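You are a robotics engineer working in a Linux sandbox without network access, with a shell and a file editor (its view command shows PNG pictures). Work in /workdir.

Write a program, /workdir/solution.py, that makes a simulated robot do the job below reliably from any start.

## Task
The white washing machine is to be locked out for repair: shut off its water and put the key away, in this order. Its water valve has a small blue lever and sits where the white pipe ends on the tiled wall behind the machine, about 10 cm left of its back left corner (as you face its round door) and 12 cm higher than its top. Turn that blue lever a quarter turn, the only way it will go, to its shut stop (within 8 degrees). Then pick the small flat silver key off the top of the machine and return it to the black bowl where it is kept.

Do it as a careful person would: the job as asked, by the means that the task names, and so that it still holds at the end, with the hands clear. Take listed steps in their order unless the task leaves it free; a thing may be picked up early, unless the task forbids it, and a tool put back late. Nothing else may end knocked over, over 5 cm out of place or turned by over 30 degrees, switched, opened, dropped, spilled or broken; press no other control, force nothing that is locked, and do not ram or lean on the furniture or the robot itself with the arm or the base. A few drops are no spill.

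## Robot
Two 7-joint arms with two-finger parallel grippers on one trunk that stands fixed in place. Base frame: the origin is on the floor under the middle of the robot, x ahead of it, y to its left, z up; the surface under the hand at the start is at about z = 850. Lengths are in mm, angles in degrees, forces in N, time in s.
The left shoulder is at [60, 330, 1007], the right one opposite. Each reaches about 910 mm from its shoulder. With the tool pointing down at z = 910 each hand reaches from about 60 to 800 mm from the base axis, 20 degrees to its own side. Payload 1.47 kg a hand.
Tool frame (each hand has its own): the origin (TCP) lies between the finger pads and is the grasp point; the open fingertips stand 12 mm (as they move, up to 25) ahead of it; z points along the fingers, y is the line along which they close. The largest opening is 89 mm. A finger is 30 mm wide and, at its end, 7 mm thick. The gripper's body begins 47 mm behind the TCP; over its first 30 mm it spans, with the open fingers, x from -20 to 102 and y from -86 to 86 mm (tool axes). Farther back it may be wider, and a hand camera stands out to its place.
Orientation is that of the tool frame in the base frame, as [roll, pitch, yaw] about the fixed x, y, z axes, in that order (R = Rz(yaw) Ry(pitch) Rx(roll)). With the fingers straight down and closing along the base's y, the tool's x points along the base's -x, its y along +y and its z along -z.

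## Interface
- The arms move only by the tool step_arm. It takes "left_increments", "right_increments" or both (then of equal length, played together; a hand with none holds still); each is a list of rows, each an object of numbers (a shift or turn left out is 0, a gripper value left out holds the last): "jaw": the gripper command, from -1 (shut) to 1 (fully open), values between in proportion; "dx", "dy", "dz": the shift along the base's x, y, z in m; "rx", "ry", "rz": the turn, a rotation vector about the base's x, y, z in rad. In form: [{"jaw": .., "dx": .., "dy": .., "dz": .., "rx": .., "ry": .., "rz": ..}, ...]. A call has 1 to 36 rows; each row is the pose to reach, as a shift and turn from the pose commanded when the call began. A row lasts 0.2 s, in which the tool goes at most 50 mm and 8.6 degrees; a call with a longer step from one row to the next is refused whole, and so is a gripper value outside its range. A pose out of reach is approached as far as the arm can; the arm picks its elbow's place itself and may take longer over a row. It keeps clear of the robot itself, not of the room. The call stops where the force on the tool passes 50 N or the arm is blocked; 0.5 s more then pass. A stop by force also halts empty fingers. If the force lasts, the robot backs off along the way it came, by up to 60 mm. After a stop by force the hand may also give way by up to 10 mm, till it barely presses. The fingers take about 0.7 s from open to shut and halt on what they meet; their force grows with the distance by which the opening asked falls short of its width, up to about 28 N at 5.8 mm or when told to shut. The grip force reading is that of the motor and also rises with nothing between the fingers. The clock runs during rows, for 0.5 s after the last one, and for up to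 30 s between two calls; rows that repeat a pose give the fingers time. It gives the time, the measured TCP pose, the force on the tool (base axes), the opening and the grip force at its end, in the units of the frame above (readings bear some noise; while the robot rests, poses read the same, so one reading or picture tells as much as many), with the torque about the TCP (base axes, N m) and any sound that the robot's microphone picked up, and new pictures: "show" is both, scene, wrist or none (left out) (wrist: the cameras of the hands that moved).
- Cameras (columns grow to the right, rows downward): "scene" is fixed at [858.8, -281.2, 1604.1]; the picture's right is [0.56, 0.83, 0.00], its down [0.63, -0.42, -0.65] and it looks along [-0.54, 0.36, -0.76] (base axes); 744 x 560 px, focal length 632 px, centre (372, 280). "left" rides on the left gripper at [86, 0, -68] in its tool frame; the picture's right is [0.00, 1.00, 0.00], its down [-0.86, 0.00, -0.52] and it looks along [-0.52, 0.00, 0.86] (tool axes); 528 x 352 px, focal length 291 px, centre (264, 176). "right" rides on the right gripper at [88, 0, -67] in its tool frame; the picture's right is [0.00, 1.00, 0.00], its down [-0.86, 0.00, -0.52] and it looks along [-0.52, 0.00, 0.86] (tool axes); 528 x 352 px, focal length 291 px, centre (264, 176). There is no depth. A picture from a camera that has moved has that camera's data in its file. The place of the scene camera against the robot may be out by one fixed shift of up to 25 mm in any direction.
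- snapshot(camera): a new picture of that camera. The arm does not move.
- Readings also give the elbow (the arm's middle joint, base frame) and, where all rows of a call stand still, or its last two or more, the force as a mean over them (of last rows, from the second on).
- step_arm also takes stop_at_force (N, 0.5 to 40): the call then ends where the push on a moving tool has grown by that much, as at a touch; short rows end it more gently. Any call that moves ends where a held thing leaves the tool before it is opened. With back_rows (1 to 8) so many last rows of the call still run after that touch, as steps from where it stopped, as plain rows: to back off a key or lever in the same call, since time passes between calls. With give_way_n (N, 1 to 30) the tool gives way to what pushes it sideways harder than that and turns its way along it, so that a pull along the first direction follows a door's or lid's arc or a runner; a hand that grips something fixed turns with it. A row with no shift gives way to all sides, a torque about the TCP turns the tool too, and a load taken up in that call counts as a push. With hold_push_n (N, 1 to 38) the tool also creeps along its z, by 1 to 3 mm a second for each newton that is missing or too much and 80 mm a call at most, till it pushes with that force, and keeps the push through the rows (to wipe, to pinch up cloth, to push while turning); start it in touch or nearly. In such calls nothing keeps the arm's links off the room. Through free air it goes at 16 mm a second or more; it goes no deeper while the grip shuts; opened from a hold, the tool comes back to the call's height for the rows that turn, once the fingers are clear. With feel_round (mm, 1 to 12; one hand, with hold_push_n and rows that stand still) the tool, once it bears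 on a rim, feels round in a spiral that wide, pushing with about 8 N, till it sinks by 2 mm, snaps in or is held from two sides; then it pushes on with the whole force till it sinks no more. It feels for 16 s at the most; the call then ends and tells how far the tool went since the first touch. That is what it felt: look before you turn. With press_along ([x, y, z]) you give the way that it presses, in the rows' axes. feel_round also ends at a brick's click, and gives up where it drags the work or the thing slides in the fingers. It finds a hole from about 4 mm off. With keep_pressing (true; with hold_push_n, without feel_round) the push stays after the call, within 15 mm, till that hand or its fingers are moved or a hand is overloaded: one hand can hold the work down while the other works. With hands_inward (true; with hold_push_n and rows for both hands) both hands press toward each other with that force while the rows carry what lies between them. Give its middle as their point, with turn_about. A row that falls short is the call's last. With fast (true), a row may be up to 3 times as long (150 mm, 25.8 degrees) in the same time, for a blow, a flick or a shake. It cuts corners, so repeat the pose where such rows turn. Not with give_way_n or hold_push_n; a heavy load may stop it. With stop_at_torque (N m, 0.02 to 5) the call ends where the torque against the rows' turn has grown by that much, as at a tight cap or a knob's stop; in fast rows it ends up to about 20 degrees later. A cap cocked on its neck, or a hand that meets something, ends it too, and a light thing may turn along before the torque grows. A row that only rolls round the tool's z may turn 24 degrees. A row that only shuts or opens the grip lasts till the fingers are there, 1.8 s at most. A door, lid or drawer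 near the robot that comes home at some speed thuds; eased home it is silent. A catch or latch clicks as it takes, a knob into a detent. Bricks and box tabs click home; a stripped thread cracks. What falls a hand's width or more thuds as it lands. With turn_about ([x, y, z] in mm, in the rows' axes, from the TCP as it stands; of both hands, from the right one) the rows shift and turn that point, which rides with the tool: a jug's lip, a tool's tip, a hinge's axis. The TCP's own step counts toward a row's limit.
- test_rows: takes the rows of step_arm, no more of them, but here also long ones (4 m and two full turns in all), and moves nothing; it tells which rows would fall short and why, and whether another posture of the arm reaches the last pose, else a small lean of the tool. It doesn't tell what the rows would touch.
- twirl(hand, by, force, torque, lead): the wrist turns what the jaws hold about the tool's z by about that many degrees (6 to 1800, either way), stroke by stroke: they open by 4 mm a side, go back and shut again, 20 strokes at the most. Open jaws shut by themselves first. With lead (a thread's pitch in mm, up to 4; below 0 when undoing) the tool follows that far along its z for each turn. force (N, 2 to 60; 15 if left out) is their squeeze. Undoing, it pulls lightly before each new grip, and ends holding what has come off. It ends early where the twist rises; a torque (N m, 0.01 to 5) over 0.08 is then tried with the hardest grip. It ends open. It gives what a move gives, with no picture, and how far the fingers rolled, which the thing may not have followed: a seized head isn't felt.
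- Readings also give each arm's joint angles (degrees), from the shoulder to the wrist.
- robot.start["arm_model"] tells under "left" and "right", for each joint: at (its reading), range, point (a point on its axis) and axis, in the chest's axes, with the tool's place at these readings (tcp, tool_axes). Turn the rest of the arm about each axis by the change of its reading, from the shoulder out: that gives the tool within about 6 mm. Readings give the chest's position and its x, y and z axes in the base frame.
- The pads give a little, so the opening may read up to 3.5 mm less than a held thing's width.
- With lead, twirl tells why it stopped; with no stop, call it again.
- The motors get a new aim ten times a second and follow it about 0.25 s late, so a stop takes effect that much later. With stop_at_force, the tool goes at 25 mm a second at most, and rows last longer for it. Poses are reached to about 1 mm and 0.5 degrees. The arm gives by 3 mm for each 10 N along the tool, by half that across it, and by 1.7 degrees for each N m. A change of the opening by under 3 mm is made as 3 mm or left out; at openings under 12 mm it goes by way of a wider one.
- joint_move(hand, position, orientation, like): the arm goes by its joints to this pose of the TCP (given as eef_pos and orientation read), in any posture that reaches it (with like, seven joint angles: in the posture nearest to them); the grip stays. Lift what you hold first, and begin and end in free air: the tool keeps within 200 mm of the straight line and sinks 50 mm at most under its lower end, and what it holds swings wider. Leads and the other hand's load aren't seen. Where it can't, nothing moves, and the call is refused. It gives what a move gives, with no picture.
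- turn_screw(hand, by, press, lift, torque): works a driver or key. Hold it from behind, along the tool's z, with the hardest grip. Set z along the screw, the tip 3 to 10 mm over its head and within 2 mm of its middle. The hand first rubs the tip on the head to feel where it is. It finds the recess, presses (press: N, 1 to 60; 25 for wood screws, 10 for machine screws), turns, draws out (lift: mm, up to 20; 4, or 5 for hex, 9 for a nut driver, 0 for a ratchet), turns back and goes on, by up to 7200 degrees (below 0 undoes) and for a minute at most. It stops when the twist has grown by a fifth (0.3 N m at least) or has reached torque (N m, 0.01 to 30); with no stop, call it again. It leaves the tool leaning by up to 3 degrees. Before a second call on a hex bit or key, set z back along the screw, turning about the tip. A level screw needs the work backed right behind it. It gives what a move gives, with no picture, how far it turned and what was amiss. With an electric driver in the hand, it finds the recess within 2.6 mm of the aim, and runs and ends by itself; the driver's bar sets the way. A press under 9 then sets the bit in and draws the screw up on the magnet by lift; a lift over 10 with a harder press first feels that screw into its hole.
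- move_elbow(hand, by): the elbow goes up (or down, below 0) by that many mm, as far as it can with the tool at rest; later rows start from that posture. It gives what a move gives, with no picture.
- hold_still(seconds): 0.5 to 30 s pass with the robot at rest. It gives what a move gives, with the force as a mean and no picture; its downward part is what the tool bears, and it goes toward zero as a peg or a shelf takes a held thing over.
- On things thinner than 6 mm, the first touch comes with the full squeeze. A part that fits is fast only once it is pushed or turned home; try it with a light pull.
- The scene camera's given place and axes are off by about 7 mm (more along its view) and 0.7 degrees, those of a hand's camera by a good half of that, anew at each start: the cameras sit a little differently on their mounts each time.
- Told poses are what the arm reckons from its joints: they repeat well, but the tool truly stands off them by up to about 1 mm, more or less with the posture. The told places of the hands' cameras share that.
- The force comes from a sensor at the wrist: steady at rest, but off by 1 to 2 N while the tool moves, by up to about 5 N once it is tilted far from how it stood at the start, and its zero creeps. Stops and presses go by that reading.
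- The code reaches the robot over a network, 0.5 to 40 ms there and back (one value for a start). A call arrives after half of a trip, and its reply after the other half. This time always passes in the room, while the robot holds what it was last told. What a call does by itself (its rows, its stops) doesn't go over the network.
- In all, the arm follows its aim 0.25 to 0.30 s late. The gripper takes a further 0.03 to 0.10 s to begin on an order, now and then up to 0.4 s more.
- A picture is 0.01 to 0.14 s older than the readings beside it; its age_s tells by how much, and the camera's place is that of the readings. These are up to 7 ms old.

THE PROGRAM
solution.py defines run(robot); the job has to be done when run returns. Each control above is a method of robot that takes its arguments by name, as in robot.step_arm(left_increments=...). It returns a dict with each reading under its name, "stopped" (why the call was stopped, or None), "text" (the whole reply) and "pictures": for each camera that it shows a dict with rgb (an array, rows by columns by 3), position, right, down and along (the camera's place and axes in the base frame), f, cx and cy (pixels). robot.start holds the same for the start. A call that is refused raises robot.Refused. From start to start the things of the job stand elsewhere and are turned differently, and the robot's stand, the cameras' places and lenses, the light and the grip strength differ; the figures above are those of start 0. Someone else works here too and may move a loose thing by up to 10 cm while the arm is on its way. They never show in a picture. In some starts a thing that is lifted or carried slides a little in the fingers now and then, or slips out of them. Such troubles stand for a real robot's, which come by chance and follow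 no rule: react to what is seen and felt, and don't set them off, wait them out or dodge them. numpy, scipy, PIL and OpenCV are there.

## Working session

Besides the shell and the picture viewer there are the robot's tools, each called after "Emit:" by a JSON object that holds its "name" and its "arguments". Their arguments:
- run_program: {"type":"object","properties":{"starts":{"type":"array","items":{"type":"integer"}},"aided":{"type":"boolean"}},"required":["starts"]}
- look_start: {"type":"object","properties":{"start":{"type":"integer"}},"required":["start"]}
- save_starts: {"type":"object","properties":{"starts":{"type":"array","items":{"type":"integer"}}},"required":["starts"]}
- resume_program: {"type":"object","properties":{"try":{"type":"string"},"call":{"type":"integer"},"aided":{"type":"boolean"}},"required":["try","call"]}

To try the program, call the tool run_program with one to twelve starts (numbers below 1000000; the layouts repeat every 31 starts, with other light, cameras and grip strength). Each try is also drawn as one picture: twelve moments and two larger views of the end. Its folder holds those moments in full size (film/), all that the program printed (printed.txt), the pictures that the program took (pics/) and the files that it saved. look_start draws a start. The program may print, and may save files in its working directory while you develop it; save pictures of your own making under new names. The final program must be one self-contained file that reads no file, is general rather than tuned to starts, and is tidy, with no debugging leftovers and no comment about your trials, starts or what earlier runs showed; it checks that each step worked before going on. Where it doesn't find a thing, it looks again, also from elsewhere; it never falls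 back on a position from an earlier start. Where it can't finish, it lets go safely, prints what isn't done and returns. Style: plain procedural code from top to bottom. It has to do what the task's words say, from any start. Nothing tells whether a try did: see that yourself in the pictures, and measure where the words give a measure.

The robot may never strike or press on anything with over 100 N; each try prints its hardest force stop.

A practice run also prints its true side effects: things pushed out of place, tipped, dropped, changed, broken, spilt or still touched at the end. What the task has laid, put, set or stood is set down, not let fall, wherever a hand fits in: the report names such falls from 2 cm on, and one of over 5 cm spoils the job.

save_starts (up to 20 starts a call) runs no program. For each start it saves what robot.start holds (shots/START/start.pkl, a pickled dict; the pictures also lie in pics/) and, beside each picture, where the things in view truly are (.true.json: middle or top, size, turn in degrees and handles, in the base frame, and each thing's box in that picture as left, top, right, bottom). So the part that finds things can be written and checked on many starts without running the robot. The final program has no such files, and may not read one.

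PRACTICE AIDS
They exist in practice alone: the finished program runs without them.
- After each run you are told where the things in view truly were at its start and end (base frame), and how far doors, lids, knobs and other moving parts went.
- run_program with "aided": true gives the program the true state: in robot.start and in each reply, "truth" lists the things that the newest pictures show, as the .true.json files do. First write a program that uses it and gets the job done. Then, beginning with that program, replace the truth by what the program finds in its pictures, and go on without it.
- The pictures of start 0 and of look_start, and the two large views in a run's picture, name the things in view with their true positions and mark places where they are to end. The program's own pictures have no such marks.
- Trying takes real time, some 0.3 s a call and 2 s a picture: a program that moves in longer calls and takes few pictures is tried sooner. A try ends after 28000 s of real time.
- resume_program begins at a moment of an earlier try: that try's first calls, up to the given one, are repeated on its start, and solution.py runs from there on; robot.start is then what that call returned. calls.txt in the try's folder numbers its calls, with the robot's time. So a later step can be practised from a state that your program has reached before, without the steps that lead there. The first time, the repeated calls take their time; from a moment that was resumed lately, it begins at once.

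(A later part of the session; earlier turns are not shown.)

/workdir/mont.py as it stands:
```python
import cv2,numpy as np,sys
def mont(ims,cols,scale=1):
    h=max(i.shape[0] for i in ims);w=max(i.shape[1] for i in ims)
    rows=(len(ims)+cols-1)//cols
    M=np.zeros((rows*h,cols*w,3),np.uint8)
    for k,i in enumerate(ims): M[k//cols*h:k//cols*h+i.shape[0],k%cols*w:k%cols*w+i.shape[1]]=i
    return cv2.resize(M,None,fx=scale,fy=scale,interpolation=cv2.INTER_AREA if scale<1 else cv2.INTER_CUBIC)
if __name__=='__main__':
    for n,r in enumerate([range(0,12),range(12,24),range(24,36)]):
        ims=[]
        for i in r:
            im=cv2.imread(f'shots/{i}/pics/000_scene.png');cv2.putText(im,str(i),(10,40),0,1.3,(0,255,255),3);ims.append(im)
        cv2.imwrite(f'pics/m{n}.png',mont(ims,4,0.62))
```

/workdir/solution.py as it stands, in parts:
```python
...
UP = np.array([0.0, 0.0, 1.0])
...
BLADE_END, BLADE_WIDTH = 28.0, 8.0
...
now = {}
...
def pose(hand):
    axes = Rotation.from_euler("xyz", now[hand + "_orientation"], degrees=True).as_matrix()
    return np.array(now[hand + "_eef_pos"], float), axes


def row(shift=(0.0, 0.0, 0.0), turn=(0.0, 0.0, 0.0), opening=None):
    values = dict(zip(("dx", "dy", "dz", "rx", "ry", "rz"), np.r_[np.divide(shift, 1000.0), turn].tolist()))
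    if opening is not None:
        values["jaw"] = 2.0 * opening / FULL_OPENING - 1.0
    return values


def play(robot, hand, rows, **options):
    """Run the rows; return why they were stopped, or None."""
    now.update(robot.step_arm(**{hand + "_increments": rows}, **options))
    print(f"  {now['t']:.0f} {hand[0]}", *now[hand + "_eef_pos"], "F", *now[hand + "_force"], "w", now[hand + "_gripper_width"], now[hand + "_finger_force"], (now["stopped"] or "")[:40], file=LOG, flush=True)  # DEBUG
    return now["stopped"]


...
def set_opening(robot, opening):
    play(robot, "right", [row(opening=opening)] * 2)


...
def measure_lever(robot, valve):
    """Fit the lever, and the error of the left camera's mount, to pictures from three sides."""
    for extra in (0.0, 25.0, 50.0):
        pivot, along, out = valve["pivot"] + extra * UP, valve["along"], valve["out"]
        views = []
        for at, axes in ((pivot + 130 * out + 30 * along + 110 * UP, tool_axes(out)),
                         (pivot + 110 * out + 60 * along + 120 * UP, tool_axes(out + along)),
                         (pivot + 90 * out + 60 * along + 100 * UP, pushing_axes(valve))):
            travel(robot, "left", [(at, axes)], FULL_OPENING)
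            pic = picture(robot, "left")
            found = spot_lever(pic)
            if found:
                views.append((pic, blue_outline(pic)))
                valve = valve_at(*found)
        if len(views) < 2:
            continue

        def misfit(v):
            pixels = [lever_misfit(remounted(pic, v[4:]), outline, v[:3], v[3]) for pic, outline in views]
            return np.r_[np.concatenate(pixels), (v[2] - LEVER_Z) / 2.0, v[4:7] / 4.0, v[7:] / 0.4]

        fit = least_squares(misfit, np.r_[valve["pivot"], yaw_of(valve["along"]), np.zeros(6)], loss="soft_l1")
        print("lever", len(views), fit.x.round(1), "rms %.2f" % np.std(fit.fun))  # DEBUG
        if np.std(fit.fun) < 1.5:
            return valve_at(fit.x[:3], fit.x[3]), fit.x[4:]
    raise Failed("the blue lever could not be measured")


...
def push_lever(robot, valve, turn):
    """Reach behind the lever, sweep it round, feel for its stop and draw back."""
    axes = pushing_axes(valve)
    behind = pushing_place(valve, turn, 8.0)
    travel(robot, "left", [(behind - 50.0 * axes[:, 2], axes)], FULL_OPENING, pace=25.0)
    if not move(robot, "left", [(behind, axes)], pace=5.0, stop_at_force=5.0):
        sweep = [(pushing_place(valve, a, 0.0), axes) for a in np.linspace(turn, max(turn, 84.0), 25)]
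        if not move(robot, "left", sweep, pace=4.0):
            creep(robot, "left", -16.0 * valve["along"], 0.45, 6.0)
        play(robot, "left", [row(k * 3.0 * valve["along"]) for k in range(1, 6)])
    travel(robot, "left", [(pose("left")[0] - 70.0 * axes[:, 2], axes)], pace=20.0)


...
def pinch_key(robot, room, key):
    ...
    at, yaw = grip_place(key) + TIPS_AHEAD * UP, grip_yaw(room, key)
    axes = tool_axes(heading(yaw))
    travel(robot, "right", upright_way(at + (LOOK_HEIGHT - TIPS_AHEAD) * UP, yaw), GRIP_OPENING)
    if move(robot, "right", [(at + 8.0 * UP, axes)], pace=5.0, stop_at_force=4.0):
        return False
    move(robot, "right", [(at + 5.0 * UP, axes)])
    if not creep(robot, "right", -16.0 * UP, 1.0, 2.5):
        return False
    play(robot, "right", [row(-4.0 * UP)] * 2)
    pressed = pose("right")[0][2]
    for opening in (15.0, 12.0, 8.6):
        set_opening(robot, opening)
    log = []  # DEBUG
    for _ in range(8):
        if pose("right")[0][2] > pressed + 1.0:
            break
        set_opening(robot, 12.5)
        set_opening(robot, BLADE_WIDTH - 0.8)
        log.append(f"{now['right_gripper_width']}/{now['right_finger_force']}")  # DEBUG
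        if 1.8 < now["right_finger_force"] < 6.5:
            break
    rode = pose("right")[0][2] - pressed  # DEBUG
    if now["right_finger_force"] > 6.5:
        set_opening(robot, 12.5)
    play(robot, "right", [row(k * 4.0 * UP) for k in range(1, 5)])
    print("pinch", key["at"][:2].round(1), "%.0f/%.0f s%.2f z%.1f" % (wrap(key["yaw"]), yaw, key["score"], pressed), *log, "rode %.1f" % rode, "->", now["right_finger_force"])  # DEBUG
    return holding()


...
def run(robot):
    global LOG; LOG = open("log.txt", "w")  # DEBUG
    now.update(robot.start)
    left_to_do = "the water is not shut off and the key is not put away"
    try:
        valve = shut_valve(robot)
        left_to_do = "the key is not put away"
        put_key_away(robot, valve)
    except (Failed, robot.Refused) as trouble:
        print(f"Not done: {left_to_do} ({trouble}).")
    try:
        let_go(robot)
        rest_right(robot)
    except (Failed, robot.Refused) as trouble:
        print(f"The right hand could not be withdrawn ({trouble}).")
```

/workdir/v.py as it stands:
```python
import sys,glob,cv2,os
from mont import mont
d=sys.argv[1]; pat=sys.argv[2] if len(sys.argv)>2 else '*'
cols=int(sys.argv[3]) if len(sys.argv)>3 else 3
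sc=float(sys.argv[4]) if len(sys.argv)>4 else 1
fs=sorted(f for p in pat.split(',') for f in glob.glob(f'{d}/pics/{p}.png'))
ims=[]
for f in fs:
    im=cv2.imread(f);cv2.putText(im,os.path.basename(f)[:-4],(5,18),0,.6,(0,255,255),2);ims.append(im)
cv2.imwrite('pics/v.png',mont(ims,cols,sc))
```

View /workdir/runs/013_start19/film.png

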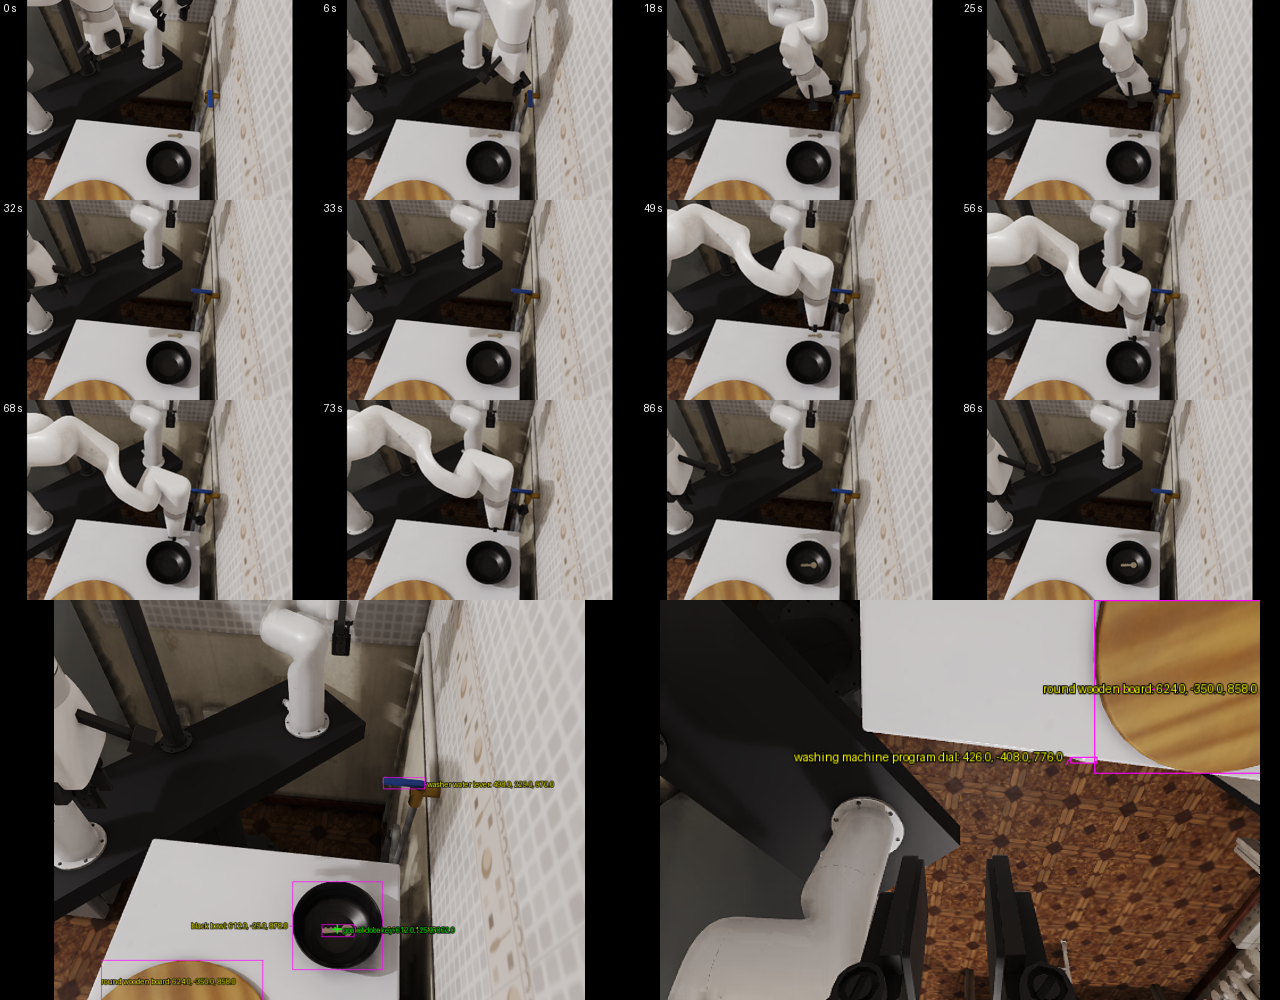

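```bash
cd /workdir && python3 - <<'E'
s=open('solution.py').read()
a=s.index("    play(robot, \"right\", [row(-4.0 * UP)] * 2)\n")
b=s.index("    rode = pose(")
s=s[:a]+'''    touch, unloaded = pose("right")[0][2], now["right_force"][2]
    log = []  # DEBUG
    for opening in [15.0, 12.0, BLADE_WIDTH + 0.6] + [BLADE_WIDTH - 0.8] * 4 + [BLADE_WIDTH - 1.0] * 5:
        if now["right_gripper_width"] < 10.0:
            set_opening(robot, 12.5)
        if now["right_force"][2] < unloaded + 3.0:
            play(robot, "right", [row(-3.5 * UP)] * 2)
        set_opening(robot, opening)
        log.append(f"{now['right_gripper_width']}/{now['right_finger_force']}")  # DEBUG
        if pose("right")[0][2] > touch + 0.8 or (opening < 10.0 and 1.8 < now["right_finger_force"] < 6.5):
            break
'''+s[b:]
s=s.replace('rode = pose("right")[0][2] - pressed','rode = pose("right")[0][2] - touch').replace('key["score"], pressed)','key["score"], touch)')
s=s.replace("max(turn, 84.0), 25","max(turn, 87.0), 25").replace('-16.0 * valve["along"], 0.45, 6.0','-17.0 * valve["along"], 0.5, 6.0')
s=s.replace('''    now.update(robot.start)
''','''    np.set_printoptions(suppress=True, linewidth=200)  # DEBUG
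    now.update(robot.start)
''')
s=s.replace('print("lever", len(views), fit.x.round(1),','print("lever", len(views), fit.x[:4].round(1),')
s=s.replace('''"rms %.2f" % np.std(fit.fun))  # DEBUG
            if np.std(fit.fun) < 2.0''','''"rms %.2f" % np.std(fit.fun), file=LOG)  # DEBUG
            if np.std(fit.fun) < 2.0''')
open('solution.py','w').write(s)
E
grep -n "touch" solution.py
```

```text
598:    touch, unloaded = pose("right")[0][2], now["right_force"][2]
607:        if pose("right")[0][2] > touch + 0.8 or (opening < 10.0 and 1.8 < now["right_finger_force"] < 6.5):
609:    rode = pose("right")[0][2] - touch  # DEBUG
613:    print("pinch", key["at"][:2].round(1), "%.0f/%.0f s%.2f z%.1f" % (wrap(key["yaw"]), yaw, key["score"], touch), *log, "rode %.1f" % rode, "->", now["right_finger_force"])  # DEBUG
```

Emit:
{"name": "run_program", "arguments": {"starts": [1,9,11,16,20,21,22,6]}}

```text
start 1: the program ran to its end; ended at 81 s after 54 calls; force stops 0; side effects: none; picture: runs/014_start1/film.png
truly, at the start (base frame, mm): washer water lever middle [542.0, 229.0, 970.0], turned to 90.0 degrees (shut 0.0, open 90.0); door key middle [281.0, -206.0, 851.0], turned -7.0 degrees; black bowl middle [612.0, -25.0, 878.0], turned -45.0 degrees; washing machine soap drawer middle [363.0, -216.0, 770.0], slid to 0.0 (shut 0.0, open 200.0); round wooden board middle [624.0, -350.0, 858.0], turned -15.0 degrees
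truly, at the end (base frame, mm): washer water lever middle [499.0, 228.0, 970.0], turned to 3.1 degrees (shut 0.0, open 90.0); door key middle [607.0, -21.0, 858.0], turned -7.0 degrees; black bowl middle [612.0, -25.0, 878.0], turned -45.0 degrees; washing machine soap drawer middle [363.0, -216.0, 770.0], slid to 0.0 (shut 0.0, open 200.0); washing machine program dial middle [426.0, -408.0, 776.0], turned to 0.0 degrees (shut 0.0, open 315.0); round wooden board middle [624.0, -350.0, 858.0], turned -15.0 degrees
truly, parts that move: washer water lever turns from 0 (shut) to 90 (open) degrees: 90 at the start, 3.1 to 90 on the way, 3.1 at the end; washing machine soap drawer slides from 0 (shut) to 200 (open) mm: 0 at the start, 0 to 0 on the way, 0 at the end; washing machine program dial turns from 0 (shut) to 315 (open) degrees: 0 at the start, 0 to 0 on the way, 0 at the end
lever 3 [520.9 251.9 969.3 -45.4] rms 0.43
The water is shut off: the lever has turned by 87 degrees.
calib [611.5 -23.2  -2.4  -0.5] res 0.8
pinch [ 280.8 -201.4] -7/-7 s0.65 z875.7 14.8/0.0 11.6/0.1 8.0/5.6 rode -0.3 -> 5.6
The key lies in the bowl.

start 9: the program ran to its end; ended at 90 s after 62 calls; force stops 0; side effects: none; picture: runs/014_start9/film.png
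truly, at the start (base frame, mm): washer water lever middle [542.0, 229.0, 970.0], turned to 90.0 degrees (shut 0.0, open 90.0); door key middle [307.0, -235.0, 851.0], turned -119.0 degrees; black bowl middle [612.0, -25.0, 878.0], turned -45.0 degrees; washing machine soap drawer middle [363.0, -216.0, 770.0], slid to 0.0 (shut 0.0, open 200.0)
truly, at the end (base frame, mm): washer water lever middle [499.0, 228.0, 970.0], turned to 4.0 degrees (shut 0.0, open 90.0); door key middle [612.0, -15.0, 858.0], turned -119.0 degrees; black bowl middle [612.0, -24.0, 878.0], turned -45.0 degrees; washing machine soap drawer middle [363.0, -216.0, 770.0], slid to 0.0 (shut 0.0, open 200.0); washing machine program dial middle [426.0, -408.0, 776.0], turned to 0.0 degrees (shut 0.0, open 315.0); round wooden board middle [625.0, -350.0, 858.0], turned -15.0 degrees
truly, parts that move: washer water lever turns from 0 (shut) to 90 (open) degrees: 90 at the start, 4 to 90 on the way, 4 at the end; washing machine soap drawer slides from 0 (shut) to 200 (open) mm: 0 at the start, 0 to 0 on the way, 0 at the end; washing machine program dial turns from 0 (shut) to 315 (open) degrees: 0 at the start, 0 to 0 on the way, 0 at the end
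lever 3 [519.8 251.3 970.6 -44.7] rms 0.42
The water is shut off: the lever has turned by 86 degrees.
calib [610.2 -22.6   0.3   0.6] res 1.2
pinch [ 303.8 -236. ] -119/61 s0.51 z875.1 15.3/0.1 11.6/0.0 8.0/6.7 8.0/14.5 8.0/2.0 rode -0.1 -> 3.2
The key lies in the bowl.

start 11: the program ran to its end; ended at 84 s after 62 calls; force stops 0; side effects: none; picture: runs/014_start11/film.png
truly, at the start (base frame, mm): washer water lever middle [542.0, 229.0, 970.0], turned to 90.0 degrees (shut 0.0, open 90.0); door key middle [527.0, 78.0, 851.0], turned -6.0 degrees; black bowl middle [612.0, -25.0, 878.0], turned -45.0 degrees
truly, at the end (base frame, mm): washer water lever middle [498.0, 229.0, 970.0], turned to 0.3 degrees (shut 0.0, open 90.0); door key middle [607.0, -24.0, 858.0], turned -5.0 degrees; black bowl middle [612.0, -25.0, 878.0], turned -45.0 degrees; washing machine soap drawer middle [363.0, -216.0, 770.0], slid to 0.0 (shut 0.0, open 200.0); washing machine program dial middle [426.0, -408.0, 776.0], turned to 0.0 degrees (shut 0.0, open 315.0); round wooden board middle [625.0, -350.0, 858.0], turned -15.0 degrees
truly, parts that move: washer water lever turns from 0 (shut) to 90 (open) degrees: 90 at the start, 0.3 to 90 on the way, 0.3 at the end; washing machine soap drawer slides from 0 (shut) to 200 (open) mm: 0 at the start, 0 to 0 on the way, 0 at the end; washing machine program dial turns from 0 (shut) to 315 (open) degrees: 0 at the start, 0 to 0 on the way, 0 at the end
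lever 3 [520.8 249.9 972.3 -45.3] rms 0.39
The water is shut off: the lever has turned by 89 degrees.
calib [609.6 -25.9  -3.3  -0.6] res 1.0
pinch [522.2  78.5] -5/-5 s0.48 z875.2 15.7/0.8 12.5/0.1 8.3/0.1 8.0/16.0 8.0/5.0 rode -0.1 -> 5.0
The key lies in the bowl.

start 16: the program ran to its end; ended at 163 s after 122 calls; force stops 2, the hardest at 57 N; side effects: none; picture: runs/014_start16/film.png
truly, at the start (base frame, mm): washer water lever middle [506.0, 194.0, 970.0], turned to 90.0 degrees (shut 0.0, open 90.0); door key middle [443.0, -118.0, 851.0], turned -157.0 degrees; black bowl middle [501.0, -12.0, 878.0], turned 44.0 degrees; washing machine soap drawer middle [328.0, -251.0, 770.0], slid to 0.0 (shut 0.0, open 200.0); round wooden board middle [589.0, -385.0, 858.0], turned -15.0 degrees
truly, at the end (base frame, mm): washer water lever middle [462.0, 194.0, 970.0], turned to -0.0 degrees (shut 0.0, open 90.0); door key middle [504.0, -12.0, 858.0], turned -153.0 degrees; black bowl middle [501.0, -12.0, 878.0], turned 44.0 degrees; washing machine soap drawer middle [328.0, -251.0, 770.0], slid to 0.0 (shut 0.0, open 200.0); round wooden board middle [589.0, -385.0, 858.0], turned -15.0 degrees
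truly, parts that move: washer water lever turns from 0 (shut) to 90 (open) degrees: 90 at the start, -0 to 90 on the way, -0 at the end; washing machine soap drawer slides from 0 (shut) to 200 (open) mm: 0 at the start, 0 to 0 on the way, 0 at the end; washing machine program dial turns from 0 (shut) to 315 (open) degrees: 0 at the start, 0 to 0 on the way, 0 at the end
lever 3 [483.2 215.3 970.1 -43.6] rms 0.59
The water is shut off: the lever has turned by 91 degrees.
calib [500.9 -11.1   3.7  -0.6] res 1.4
pinch [ 443.5 -117.9] -155/25 s0.62 z875.0 15.2/0.0 11.5/0.0 8.1/7.3 8.1/21.2 8.1/21.0 8.1/21.1 8.1/17.9 8.1/21.2 8.1/9.9 8.1/21.1 8.1/19.0 8.1/20.9 rode -0.4 -> 0.0
pinch [ 445.8 -117.5] -152/28 s0.41 z875.1 14.7/0.0 8.1/2.5 8.7/0.1 8.1/20.7 8.1/21.5 8.1/21.7 8.1/21.1 8.1/21.1 8.1/21.8 8.1/3.9 rode -0.1 -> 3.9
The key lies in the bowl.

start 20: the program ran to its end; ended at 84 s after 62 calls; force stops 0; side effects: none; picture: runs/014_start20/film.png
truly, at the start (base frame, mm): washer water lever middle [542.0, 229.0, 970.0], turned to 90.0 degrees (shut 0.0, open 90.0); door key middle [330.0, -264.0, 851.0], turned -123.0 degrees; black bowl middle [420.0, -89.0, 878.0], turned 42.0 degrees; washing machine soap drawer middle [363.0, -216.0, 770.0], slid to 0.0 (shut 0.0, open 200.0)
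truly, at the end (base frame, mm): washer water lever middle [498.0, 229.0, 970.0], turned to 0.0 degrees (shut 0.0, open 90.0); door key middle [429.0, -87.0, 858.0], turned -123.0 degrees; black bowl middle [420.0, -89.0, 878.0], turned 42.0 degrees; washing machine soap drawer middle [363.0, -216.0, 770.0], slid to 0.0 (shut 0.0, open 200.0); washing machine program dial middle [426.0, -408.0, 776.0], turned to 0.0 degrees (shut 0.0, open 315.0); round wooden board middle [625.0, -350.0, 858.0], turned -15.0 degrees
truly, parts that move: washer water lever turns from 0 (shut) to 90 (open) degrees: 90 at the start, -0 to 90 on the way, 0 at the end; washing machine soap drawer slides from 0 (shut) to 200 (open) mm: 0 at the start, 0 to 0 on the way, 0 at the end; washing machine program dial turns from 0 (shut) to 315 (open) degrees: 0 at the start, 0 to 0 on the way, 0 at the end
lever 3 [518.9 252.  970.  -45.1] rms 0.38
The water is shut off: the lever has turned by 88 degrees.
calib [422.8 -88.7  -1.3   2.9] res 2.4
calib [422.6 -88.8  -1.5   5.2] res 0.6
pinch [ 331.9 -267.1] -123/57 s0.48 z875.4 14.8/0.0 11.5/0.0 7.9/3.8 rode -0.2 -> 3.5
The key lies in the bowl.

start 21: the program ran to its end; ended at 150 s after 91 calls; force stops 0; side effects: none; picture: runs/014_start21/film.png
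truly, at the start (base frame, mm): washer water lever middle [542.0, 229.0, 970.0], turned to 90.0 degrees (shut 0.0, open 90.0); door key middle [304.0, -250.0, 851.0], turned 150.0 degrees; black bowl middle [612.0, -25.0, 878.0], turned -45.0 degrees; washing machine soap drawer middle [363.0, -216.0, 770.0], slid to 0.0 (shut 0.0, open 200.0)
truly, at the end (base frame, mm): washer water lever middle [498.0, 229.0, 970.0], turned to 1.1 degrees (shut 0.0, open 90.0); door key middle [614.0, -25.0, 858.0], turned 152.0 degrees; black bowl middle [612.0, -24.0, 878.0], turned -45.0 degrees; washing machine soap drawer middle [363.0, -216.0, 770.0], slid to 0.0 (shut 0.0, open 200.0); round wooden board middle [625.0, -350.0, 858.0], turned -15.0 degrees
truly, parts that move: washer water lever turns from 0 (shut) to 90 (open) degrees: 90 at the start, 1.1 to 90 on the way, 1.1 at the end; washing machine soap drawer slides from 0 (shut) to 200 (open) mm: 0 at the start, 0 to 0 on the way, 0 at the end; washing machine program dial turns from 0 (shut) to 315 (open) degrees: 0 at the start, 0 to 0 on the way, 0 at the end
lever 3 [520.7 250.7 970.5 -46.7] rms 0.44
The water is shut off: the lever has turned by 87 degrees.
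calib [609.4 -23.9   3.2   2.5] res 0.6
pinch [ 301.6 -247.8] 151/-29 s0.53 z875.0 14.4/1.7 11.6/0.0 8.1/2.9 rode -0.1 -> 0.1
pinch [ 302.9 -246. ] 152/-28 s0.52 z875.1 16.0/1.4 12.0/0.3 8.5/0.1 8.1/5.7 rode -0.5 -> 5.5
The key lies in the bowl.

start 22: the program ran to its end; ended at 103 s after 78 calls; force stops 1, the hardest at 51 N; side effects: none; picture: runs/014_start22/film.png
truly, at the start (base frame, mm): washer water lever middle [506.0, 194.0, 970.0], turned to 90.0 degrees (shut 0.0, open 90.0); door key middle [287.0, -168.0, 851.0], turned 1.0 degrees; black bowl middle [429.0, -78.0, 878.0], turned 147.0 degrees
truly, at the end (base frame, mm): washer water lever middle [462.0, 194.0, 970.0], turned to -0.0 degrees (shut 0.0, open 90.0); door key middle [419.0, -82.0, 858.0], turned 3.0 degrees; black bowl middle [429.0, -78.0, 878.0], turned 147.0 degrees; washing machine soap drawer middle [328.0, -251.0, 770.0], slid to 0.0 (shut 0.0, open 200.0); round wooden board middle [589.0, -385.0, 858.0], turned -15.0 degrees; washing machine program dial middle [391.0, -443.0, 776.0], turned to 0.0 degrees (shut 0.0, open 315.0)
truly, parts that move: washer water lever turns from 0 (shut) to 90 (open) degrees: 90 at the start, -0 to 90 on the way, -0 at the end; washing machine soap drawer slides from 0 (shut) to 200 (open) mm: 0 at the start, 0 to 0 on the way, 0 at the end; washing machine program dial turns from 0 (shut) to 315 (open) degrees: 0 at the start, 0 to 0 on the way, 0 at the end
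lever 3 [483.  214.3 972.  -44.8] rms 0.44
The water is shut off: the lever has turned by 89 degrees.
calib [430.2 -80.1  -3.8  -0. ] res 1.3
pinch [ 286.1 -167.7] 2/2 s0.63 z875.8 14.9/0.0 11.1/0.0 8.1/11.1 8.1/20.6 8.1/20.8 8.1/9.3 8.1/15.9 8.1/27.6 8.1/7.8 8.1/20.7 8.1/6.2 rode -0.5 -> 6.7
The key lies in the bowl.

start 6: the program ran to its end; ended at 82 s after 57 calls; force stops 0; side effects: none; picture: runs/014_start6/film.png
truly, at the start (base frame, mm): washer water lever middle [506.0, 194.0, 970.0], turned to 90.0 degrees (shut 0.0, open 90.0); door key middle [346.0, -195.0, 851.0], turned 78.0 degrees; black bowl middle [539.0, 27.0, 878.0], turned -48.0 degrees
truly, at the end (base frame, mm): washer water lever middle [464.0, 193.0, 970.0], turned to 3.2 degrees (shut 0.0, open 90.0); door key middle [540.0, 18.0, 858.0], turned 81.0 degrees; black bowl middle [539.0, 27.0, 878.0], turned -48.0 degrees; round wooden board middle [589.0, -385.0, 858.0], turned -15.0 degrees
truly, parts that move: washer water lever turns from 0 (shut) to 90 (open) degrees: 90 at the start, 3.2 to 90 on the way, 3.2 at the end
lever 3 [484.6 216.1 970.6 -44.7] rms 0.41
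The water is shut off: the lever has turned by 86 degrees.
calib [537.8  26.2  -7.    1.5] res 1.6
pinch [ 344.9 -194.6] 81/81 s0.40 z874.6 15.6/1.8 11.3/0.2 8.1/7.4 8.1/5.9 rode -0.3 -> 6.0
The key lies in the bowl.
```

```bash
cd /workdir && for s in 16 22 1 9 6 11; do echo "== $s"; grep -n " l \|turn?" runs/014_start$s/log.txt | sed -n '5,20p' | cut -c1-120; done; grep -h "stopped\|force" runs/014_start16/calls.txt | cut -c1-300 | head
```

```text
== 16
6:  11 l 517.9 148.3 951.1 F -0.2 -0.2 0.1 w 88.8 0.1 
7:  17 l 441.9 127.4 953.2 F 18.3 -3.5 -1.1 w 88.8 0.0 
8:  23 l 433.8 132.6 953.4 F 0.0 -0.2 0.1 w 88.8 0.0 stopped in row 26 (left hand): the force
9:  24 l 444.4 122.7 953.5 F -0.4 0.0 0.3 w 88.8 0.0 
10:  26 l 422.5 98.9 1015.9 F -0.1 -0.3 0.0 w 88.8 0.1 
11:turn? [  -0.9    2.2 -134.4] rms 0.39
12:  29 l 227.9 223.4 1149.5 F 0.2 -0.2 0.0 w 88.8 0.0 
== 22
6:  11 l 515.7 147.2 951.5 F -0.1 0.0 0.0 w 88.8 0.0 
7:  17 l 439.0 128.1 954.2 F 15.8 -2.1 -1.6 w 88.8 0.0 
8:  22 l 432.3 132.2 953.8 F 2.6 -1.1 -1.0 w 88.8 0.0 stopped in row 22 (left hand): the force
9:  24 l 441.8 121.4 953.4 F -0.2 0.3 0.0 w 88.8 0.0 
10:  25 l 419.2 99.3 1015.0 F 0.1 0.2 -0.2 w 88.8 0.2 
11:turn? [  -0.9    0.1 -133.6] rms 0.70
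12:  28 l 228.6 227.4 1152.7 F 0.2 -0.5 0.1 w 88.8 0.0 
== 1
6:  12 l 553.7 184.0 949.4 F -0.5 -0.8 -0.1 w 88.8 0.0 
7:  18 l 479.1 162.3 953.3 F 25.0 -8.6 -2.8 w 88.8 0.2 
8:  23 l 469.3 167.7 953.6 F 3.4 -1.9 -1.2 w 88.8 0.0 stopped in row 26 (left hand): the force
9:  25 l 480.1 157.1 953.6 F -0.3 0.0 0.1 w 88.8 0.0 
10:  26 l 457.3 134.4 1016.6 F -0.4 -0.3 -0.1 w 88.8 0.0 
11:turn? [  -0.1   -0.2 -132.2] rms 0.46
12:  29 l 266.2 268.1 1148.5 F -0.2 -0.5 -0.5 w 88.8 0.1 
== 9
6:  12 l 552.9 183.8 951.6 F 0.4 0.1 0.1 w 88.8 0.1 
7:  17 l 479.5 161.8 954.8 F 25.2 -6.6 -2.0 w 88.8 0.1 
8:  23 l 470.7 166.3 954.5 F 2.9 -0.9 -0.4 w 88.8 0.1 stopped in row 24 (left hand): the force
9:  24 l 481.2 155.9 955.6 F 0.2 0.2 0.0 w 88.8 0.0 
10:  26 l 457.9 133.3 1018.0 F 0.1 0.0 -0.2 w 88.8 0.0 
11:turn? [  -0.4    1.1 -130.8] rms 0.38
12:  29 l 265.9 264.0 1149.4 F 0.5 0.0 0.1 w 88.8 0.1 
== 6
6:  11 l 517.2 149.0 951.8 F 0.2 -0.7 1.2 w 88.8 0.1 
7:  17 l 445.9 126.1 953.6 F 29.4 -11.6 -4.2 w 88.8 0.1 
8:  23 l 434.4 132.0 954.0 F 4.0 -2.5 -0.4 w 88.8 0.1 stopped in row 28 (left hand): the force
9:  25 l 444.3 121.5 954.5 F 0.0 -0.7 1.0 w 88.8 0.1 
10:  26 l 421.8 99.0 1016.7 F 0.1 -0.8 0.9 w 88.8 0.1 
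11:turn? [  -0.8   -0.4 -130.7] rms 0.33
12:  29 l 230.0 229.8 1150.4 F 0.0 0.1 0.2 w 88.8 0.0 
== 11
6:  11 l 552.9 181.8 952.4 F -0.2 0.2 -0.1 w 88.8 0.0 
7:  17 l 478.0 160.2 956.4 F 20.4 -8.1 -3.5 w 88.8 0.0 
8:  24 l 466.0 167.2 956.8 F 0.6 -0.5 0.1 w 88.8 0.1 stopped in row 32 (left hand): the force
9:  26 l 477.0 156.5 956.5 F -0.2 0.3 -0.1 w 88.8 0.0 
10:  27 l 453.8 134.6 1019.7 F -0.2 0.2 0.5 w 88.8 0.1 
11:turn? [   0.1   -0.3 -134.4] rms 0.42
12:  30 l 266.5 264.4 1151.3 F 0.1 -0.8 0.0 w 88.8 0.0 
```

```bash
cd /workdir && sed -n '26,200p' runs/014_start21/log.txt | cut -c1-110; ls runs/014_start21/pics | grep png
```

```text
key? 0.35 [ 301.6 -247.1  149.8] 850.0
  54 r 326.1 -253.7 949.8 F -0.1 0.1 0.0 w 22.0 0.0 
key? 0.18 [ 302.1 -252.3  149.6] 850.0
  60 r 325.6 -254.5 949.8 F 0.1 -0.1 0.1 w 22.0 0.0 
key? 0.44 [ 301.6 -247.5  149.1] 850.0
  61 r 301.6 -247.3 950.0 F -0.1 -0.2 0.3 w 22.0 0.0 
key? 0.52 [ 301.5 -247.7  149.7] 850.0
  63 r 290.5 -241.4 950.0 F 0.0 0.1 0.1 w 22.0 0.2 
key? 0.30 [ 300.1 -248.8  149. ] 850.0
  64 r 301.6 -247.8 949.8 F 0.0 -0.1 0.0 w 22.0 0.0 
key? 0.26 [ 301.  -248.9  151. ] 850.0
  68 r 301.4 -247.5 950.2 F 0.2 0.1 -0.1 w 22.0 0.0 
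key? 0.30 [ 301.9 -251.8  152. ] 850.0
  74 r 301.6 -247.9 950.1 F 0.2 -0.1 0.1 w 22.0 0.0 
key? 0.53 [ 301.6 -247.8  151.4] 850.0
  76 r 290.1 -241.7 949.6 F 0.2 0.1 0.0 w 22.0 0.1 
  79 r 290.2 -241.2 882.9 F 0.3 0.1 0.1 w 22.0 0.0 
  80 r 290.0 -241.3 880.1 F 0.1 0.2 0.0 w 22.0 0.1 
  82 r 290.4 -241.3 875.0 F 0.0 0.1 0.3 w 22.0 0.2 stopped in row 9 (right hand): the force
  83 r 290.5 -241.2 874.9 F -1.3 0.5 6.8 w 22.0 0.0 
  84 r 290.2 -241.6 874.9 F -2.1 -1.5 8.0 w 14.4 1.7 
  86 r 291.1 -241.1 875.0 F -0.3 -0.6 7.1 w 11.6 0.0 
  88 r 291.2 -241.6 874.9 F -1.2 0.0 7.4 w 8.1 2.9 
  90 r 290.0 -241.5 887.4 F 0.4 0.3 -0.1 w 9.2 0.1 
  91 r 290.0 -241.2 950.4 F 0.1 0.0 -0.1 w 9.2 0.0 
  92 r 302.0 -248.2 949.1 F 0.1 0.1 -0.3 w 22.4 0.1 
key? 0.21 [ 301.  -245.4  151.4] 850.0
  96 r 301.8 -248.2 950.4 F 0.1 0.3 -0.2 w 22.4 0.1 
key? 0.35 [ 303.8 -251.4  150.6] 850.0
  102 r 301.4 -247.5 949.9 F 0.3 0.3 -0.1 w 22.4 0.0 
key? 0.49 [ 303.2 -246.9  151.8] 850.0
  104 r 291.2 -240.1 949.9 F 0.1 0.2 -0.2 w 22.4 0.0 
key? 0.33 [ 301.9 -247.   150. ] 850.0
  105 r 303.4 -247.3 950.2 F 0.1 0.3 -0.1 w 22.4 0.0 
key? 0.31 [ 300.6 -245.9  151.9] 850.0
  110 r 303.3 -247.5 949.9 F 0.4 0.3 0.0 w 22.4 0.1 
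key? 0.30 [ 304.4 -251.9  150.6] 850.0
  116 r 303.3 -246.6 949.9 F 0.0 0.3 0.3 w 22.4 0.1 
key? 0.52 [ 302.9 -246.   151.6] 850.0
  118 r 291.8 -239.7 950.2 F 0.3 0.3 0.0 w 22.4 0.0 
  121 r 291.0 -240.1 882.7 F 0.0 0.0 0.1 w 22.4 0.0 
  122 r 291.6 -239.6 880.5 F 0.1 0.2 0.2 w 22.4 0.0 
  124 r 292.0 -239.1 875.1 F 0.0 0.2 0.6 w 22.4 0.0 stopped in row 8 (right hand): the force
  125 r 292.2 -239.0 875.0 F -1.2 1.1 7.1 w 22.4 0.2 
  126 r 291.7 -240.0 874.8 F -2.6 -2.3 8.0 w 16.0 1.4 
  128 r 291.8 -239.6 875.0 F -0.9 -1.6 7.4 w 12.0 0.3 
  129 r 292.1 -239.4 874.9 F -0.1 0.3 0.6 w 8.5 0.1 stopped in row 2 (right hand): the held 
  130 r 292.1 -239.4 875.1 F 0.2 0.3 0.7 w 12.3 0.1 
  131 r 292.3 -239.2 875.0 F -3.8 -1.2 10.6 w 12.7 0.7 
  132 r 293.0 -238.9 874.6 F -2.3 -1.0 9.8 w 8.1 5.7 
  134 r 292.4 -239.2 887.3 F -0.1 0.2 0.0 w 8.1 5.5 
  136 r 334.1 -211.0 939.9 F 0.0 0.5 -0.1 w 8.1 5.0 
  140 r 602.4 -20.3 940.1 F 0.3 0.2 0.1 w 8.1 5.2 
bowl? 0.82 [608.  -21.2  74.9]
  141 r 600.3 -17.1 888.9 F 0.1 0.3 0.3 w 8.1 5.6 
  143 r 600.9 -17.7 883.5 F 0.1 0.3 0.6 w 8.1 5.7 stopped in row 8 (right hand): the force
  145 r 600.9 -17.7 883.7 F -0.1 0.2 1.6 w 15.6 0.1 
  146 r 600.3 -17.7 949.6 F -0.2 0.2 0.1 w 15.6 0.0 
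  147 r 608.2 -20.9 1005.8 F -0.4 0.1 0.5 w 21.6 0.0 
bowl? 0.86 [607.6 -21.4  74.5]
  148 r 607.3 -21.0 1006.4 F 0.2 0.3 0.0 w 21.6 0.0 
key? 0.77 [609.1 -22.4 150.3] 857.0
  150 r 340.0 -230.2 1156.5 F -0.2 0.3 -0.1 w 21.6 0.1 
000_left.png
000_right.png
000_scene.png
003_left.png
006_left.png
008_left.png
018_left.png
022_scene.png
024_scene.png
026_right.png
029_right.png
031_right.png
034_right.png
036_right.png
039_right.png
042_right.png
044_right.png
046_right.png
048_right.png
051_right.png
054_right.png
069_right.png
072_right.png
075_right.png
077_right.png
079_right.png
082_right.png
085_right.png
103_right.png
110_right.png
112_right.png
```

```bash
cd /workdir && grep -n " r " runs/014_start22/log.txt | sed -n '12,60p' | cut -c1-120; grep -n "stopped" runs/014_start16/log.txt | cut -c1-120; head -c 600 runs/014_start22/calls.txt; python3 v.py runs/014_start21 '03[69]_right,04?_right,05?_right,069_right,07[25]_right' 4 0.85
```

```text
32:  49 r 299.1 -167.0 882.4 F -0.2 0.0 0.0 w 21.9 0.0 
33:  50 r 299.0 -167.1 880.2 F 0.2 -0.1 0.1 w 21.9 0.0 
34:  52 r 299.2 -166.7 875.8 F -0.2 -0.1 0.1 w 21.9 0.1 stopped in row 6 (right hand): the force
35:  52 r 299.4 -166.8 875.6 F -2.9 0.7 6.6 w 21.9 0.2 
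36:  54 r 299.4 -166.4 875.6 F -2.9 -0.6 7.1 w 14.9 0.0 
37:  55 r 299.7 -167.1 875.5 F -3.0 -0.7 7.4 w 11.1 0.0 
38:  56 r 299.6 -167.5 875.4 F -1.1 -1.1 7.0 w 8.1 11.1 
39:  58 r 299.5 -167.5 875.6 F -0.2 0.1 0.6 w 12.4 0.1 
40:  59 r 299.5 -167.2 875.5 F -6.7 -4.8 17.0 w 12.7 1.7 
41:  60 r 300.1 -165.9 875.3 F -4.5 -3.5 15.9 w 8.1 20.6 
42:  62 r 300.1 -165.9 875.5 F -0.3 -0.1 0.8 w 11.9 0.1 
43:  63 r 300.0 -165.8 875.4 F -5.8 -3.5 21.7 w 12.4 1.1 
44:  65 r 300.6 -166.7 875.4 F -6.1 -5.8 22.4 w 8.1 20.8 
45:  66 r 300.7 -166.6 875.6 F -0.1 0.4 0.4 w 11.9 0.0 
46:  67 r 300.5 -166.0 875.4 F -9.9 -6.6 31.3 w 13.2 2.3 
47:  68 r 301.3 -165.1 875.3 F -7.7 -5.4 30.0 w 8.1 9.3 
48:  70 r 301.3 -165.1 875.5 F 0.0 -0.5 0.8 w 12.4 0.1 
49:  71 r 301.4 -164.6 875.4 F -11.9 -4.5 37.0 w 13.2 1.3 
50:  72 r 301.7 -165.7 875.5 F -9.5 -8.6 37.5 w 8.1 15.9 
51:  74 r 301.7 -165.6 875.8 F 0.4 0.3 0.7 w 12.4 0.1 
52:  76 r 301.8 -166.0 875.6 F -11.3 -11.3 46.1 w 10.5 10.1 
53:  76 r 302.2 -165.4 875.6 F 0.1 0.2 0.4 w 8.1 27.6 stopped in row 1 (right hand): the force
54:  77 r 302.2 -165.5 875.8 F 0.1 0.2 0.2 w 11.9 0.5 
55:  78 r 302.4 -165.1 875.3 F -3.7 -2.4 9.5 w 11.9 0.3 
56:  80 r 303.0 -163.9 875.8 F -4.3 1.1 9.3 w 8.1 7.8 
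57:  82 r 302.9 -164.1 876.0 F -0.3 -0.4 0.4 w 12.4 0.1 
58:  82 r 303.0 -163.9 875.9 F -6.4 -1.2 15.6 w 12.4 0.0 
59:  84 r 303.7 -164.4 875.3 F -2.3 -2.0 14.7 w 8.1 20.7 
60:  86 r 303.7 -164.4 875.5 F -0.2 -0.5 0.7 w 11.9 0.1 
61:  87 r 303.7 -164.1 875.4 F -6.6 -4.7 24.1 w 12.4 1.0 
62:  88 r 304.0 -163.9 875.3 F -5.8 -4.8 23.4 w 8.1 6.2 
63:  90 r 302.9 -165.0 880.5 F 0.0 0.0 0.0 w 8.1 6.7 
64:  91 r 302.6 -165.2 940.3 F 0.0 -0.3 0.2 w 8.1 6.6 
65:  93 r 438.4 -79.6 940.1 F -0.2 0.2 0.3 w 8.1 6.8 
67:  94 r 435.3 -80.6 888.7 F -0.2 -0.2 -0.4 w 8.1 7.0 
68:  97 r 435.4 -80.6 882.0 F -0.1 -0.2 0.3 w 8.1 6.7 stopped in row 9 (right hand): the force
69:  98 r 435.4 -80.6 882.3 F -0.8 -0.2 1.1 w 15.7 0.1 
70:  99 r 434.9 -80.9 950.3 F 0.2 -0.4 0.1 w 15.7 0.2 
71:  100 r 427.9 -80.6 1005.9 F 0.2 0.1 -0.2 w 21.6 0.0 
73:  101 r 430.1 -80.7 1005.7 F -0.2 -0.4 -0.1 w 21.6 0.0 
75:  103 r 340.0 -229.4 1156.7 F -0.2 -0.1 -0.3 w 21.6 0.0 
8:  23 l 433.8 132.6 953.4 F 0.0 -0.2 0.1 w 88.8 0.0 stopped in row 26 (left hand): the force
36:  59 r 432.3 -123.3 875.0 F -0.2 0.1 0.4 w 21.6 0.0 stopped in row 9 (right hand): the force
55:  83 r 436.9 -122.1 874.7 F 0.3 -0.1 0.6 w 8.1 21.2 stopped in row 1 (right hand): the force
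80:  113 r 434.1 -123.5 875.1 F 0.0 -0.2 0.6 w 22.1 0.0 stopped in row 8 (right hand): the force
105:  146 r 440.9 -121.4 875.0 F -1.2 -0.3 3.0 w 12.0 0.1 stopped in row 2 (right hand): the force
112:  156 r 493.5 -17.4 881.9 F 0.0 0.2 0.5 w 8.1 4.4 stopped in row 11 (right hand): the forc
1 1.6 s step_arm
2 3.3 s step_arm
3 3.4 s snapshot
4 5.3 s step_arm
5 5.3 s snapshot
6 7.3 s step_arm
7 7.3 s snapshot
8 8.7 s step_arm
9 11.4 s step_arm
10 17.4 s step_arm
11 22.3 s step_arm
12 23.8 s step_arm
13 25.2 s step_arm
14 25.2 s snapshot
15 28.5 s step_arm
16 29.3 s step_arm
17 29.3 s snapshot
18 30.3 s step_arm
19 30.3 s snapshot
20 32.1 s step_arm
21 32.1 s snapshot
22 33.3 s step_arm
23 33.3 s snapshot
24 36.7 s step_arm
25 36.7 s snapshot
26 40.0 s step_arm
27 40.1 s snapshot
28 41.6 s step_arm
29 41.6 s snapshot
30 42.4 s step_arm
31 42.4 s snapshot
32 44.8 s step_arm
33 44.9 s
```

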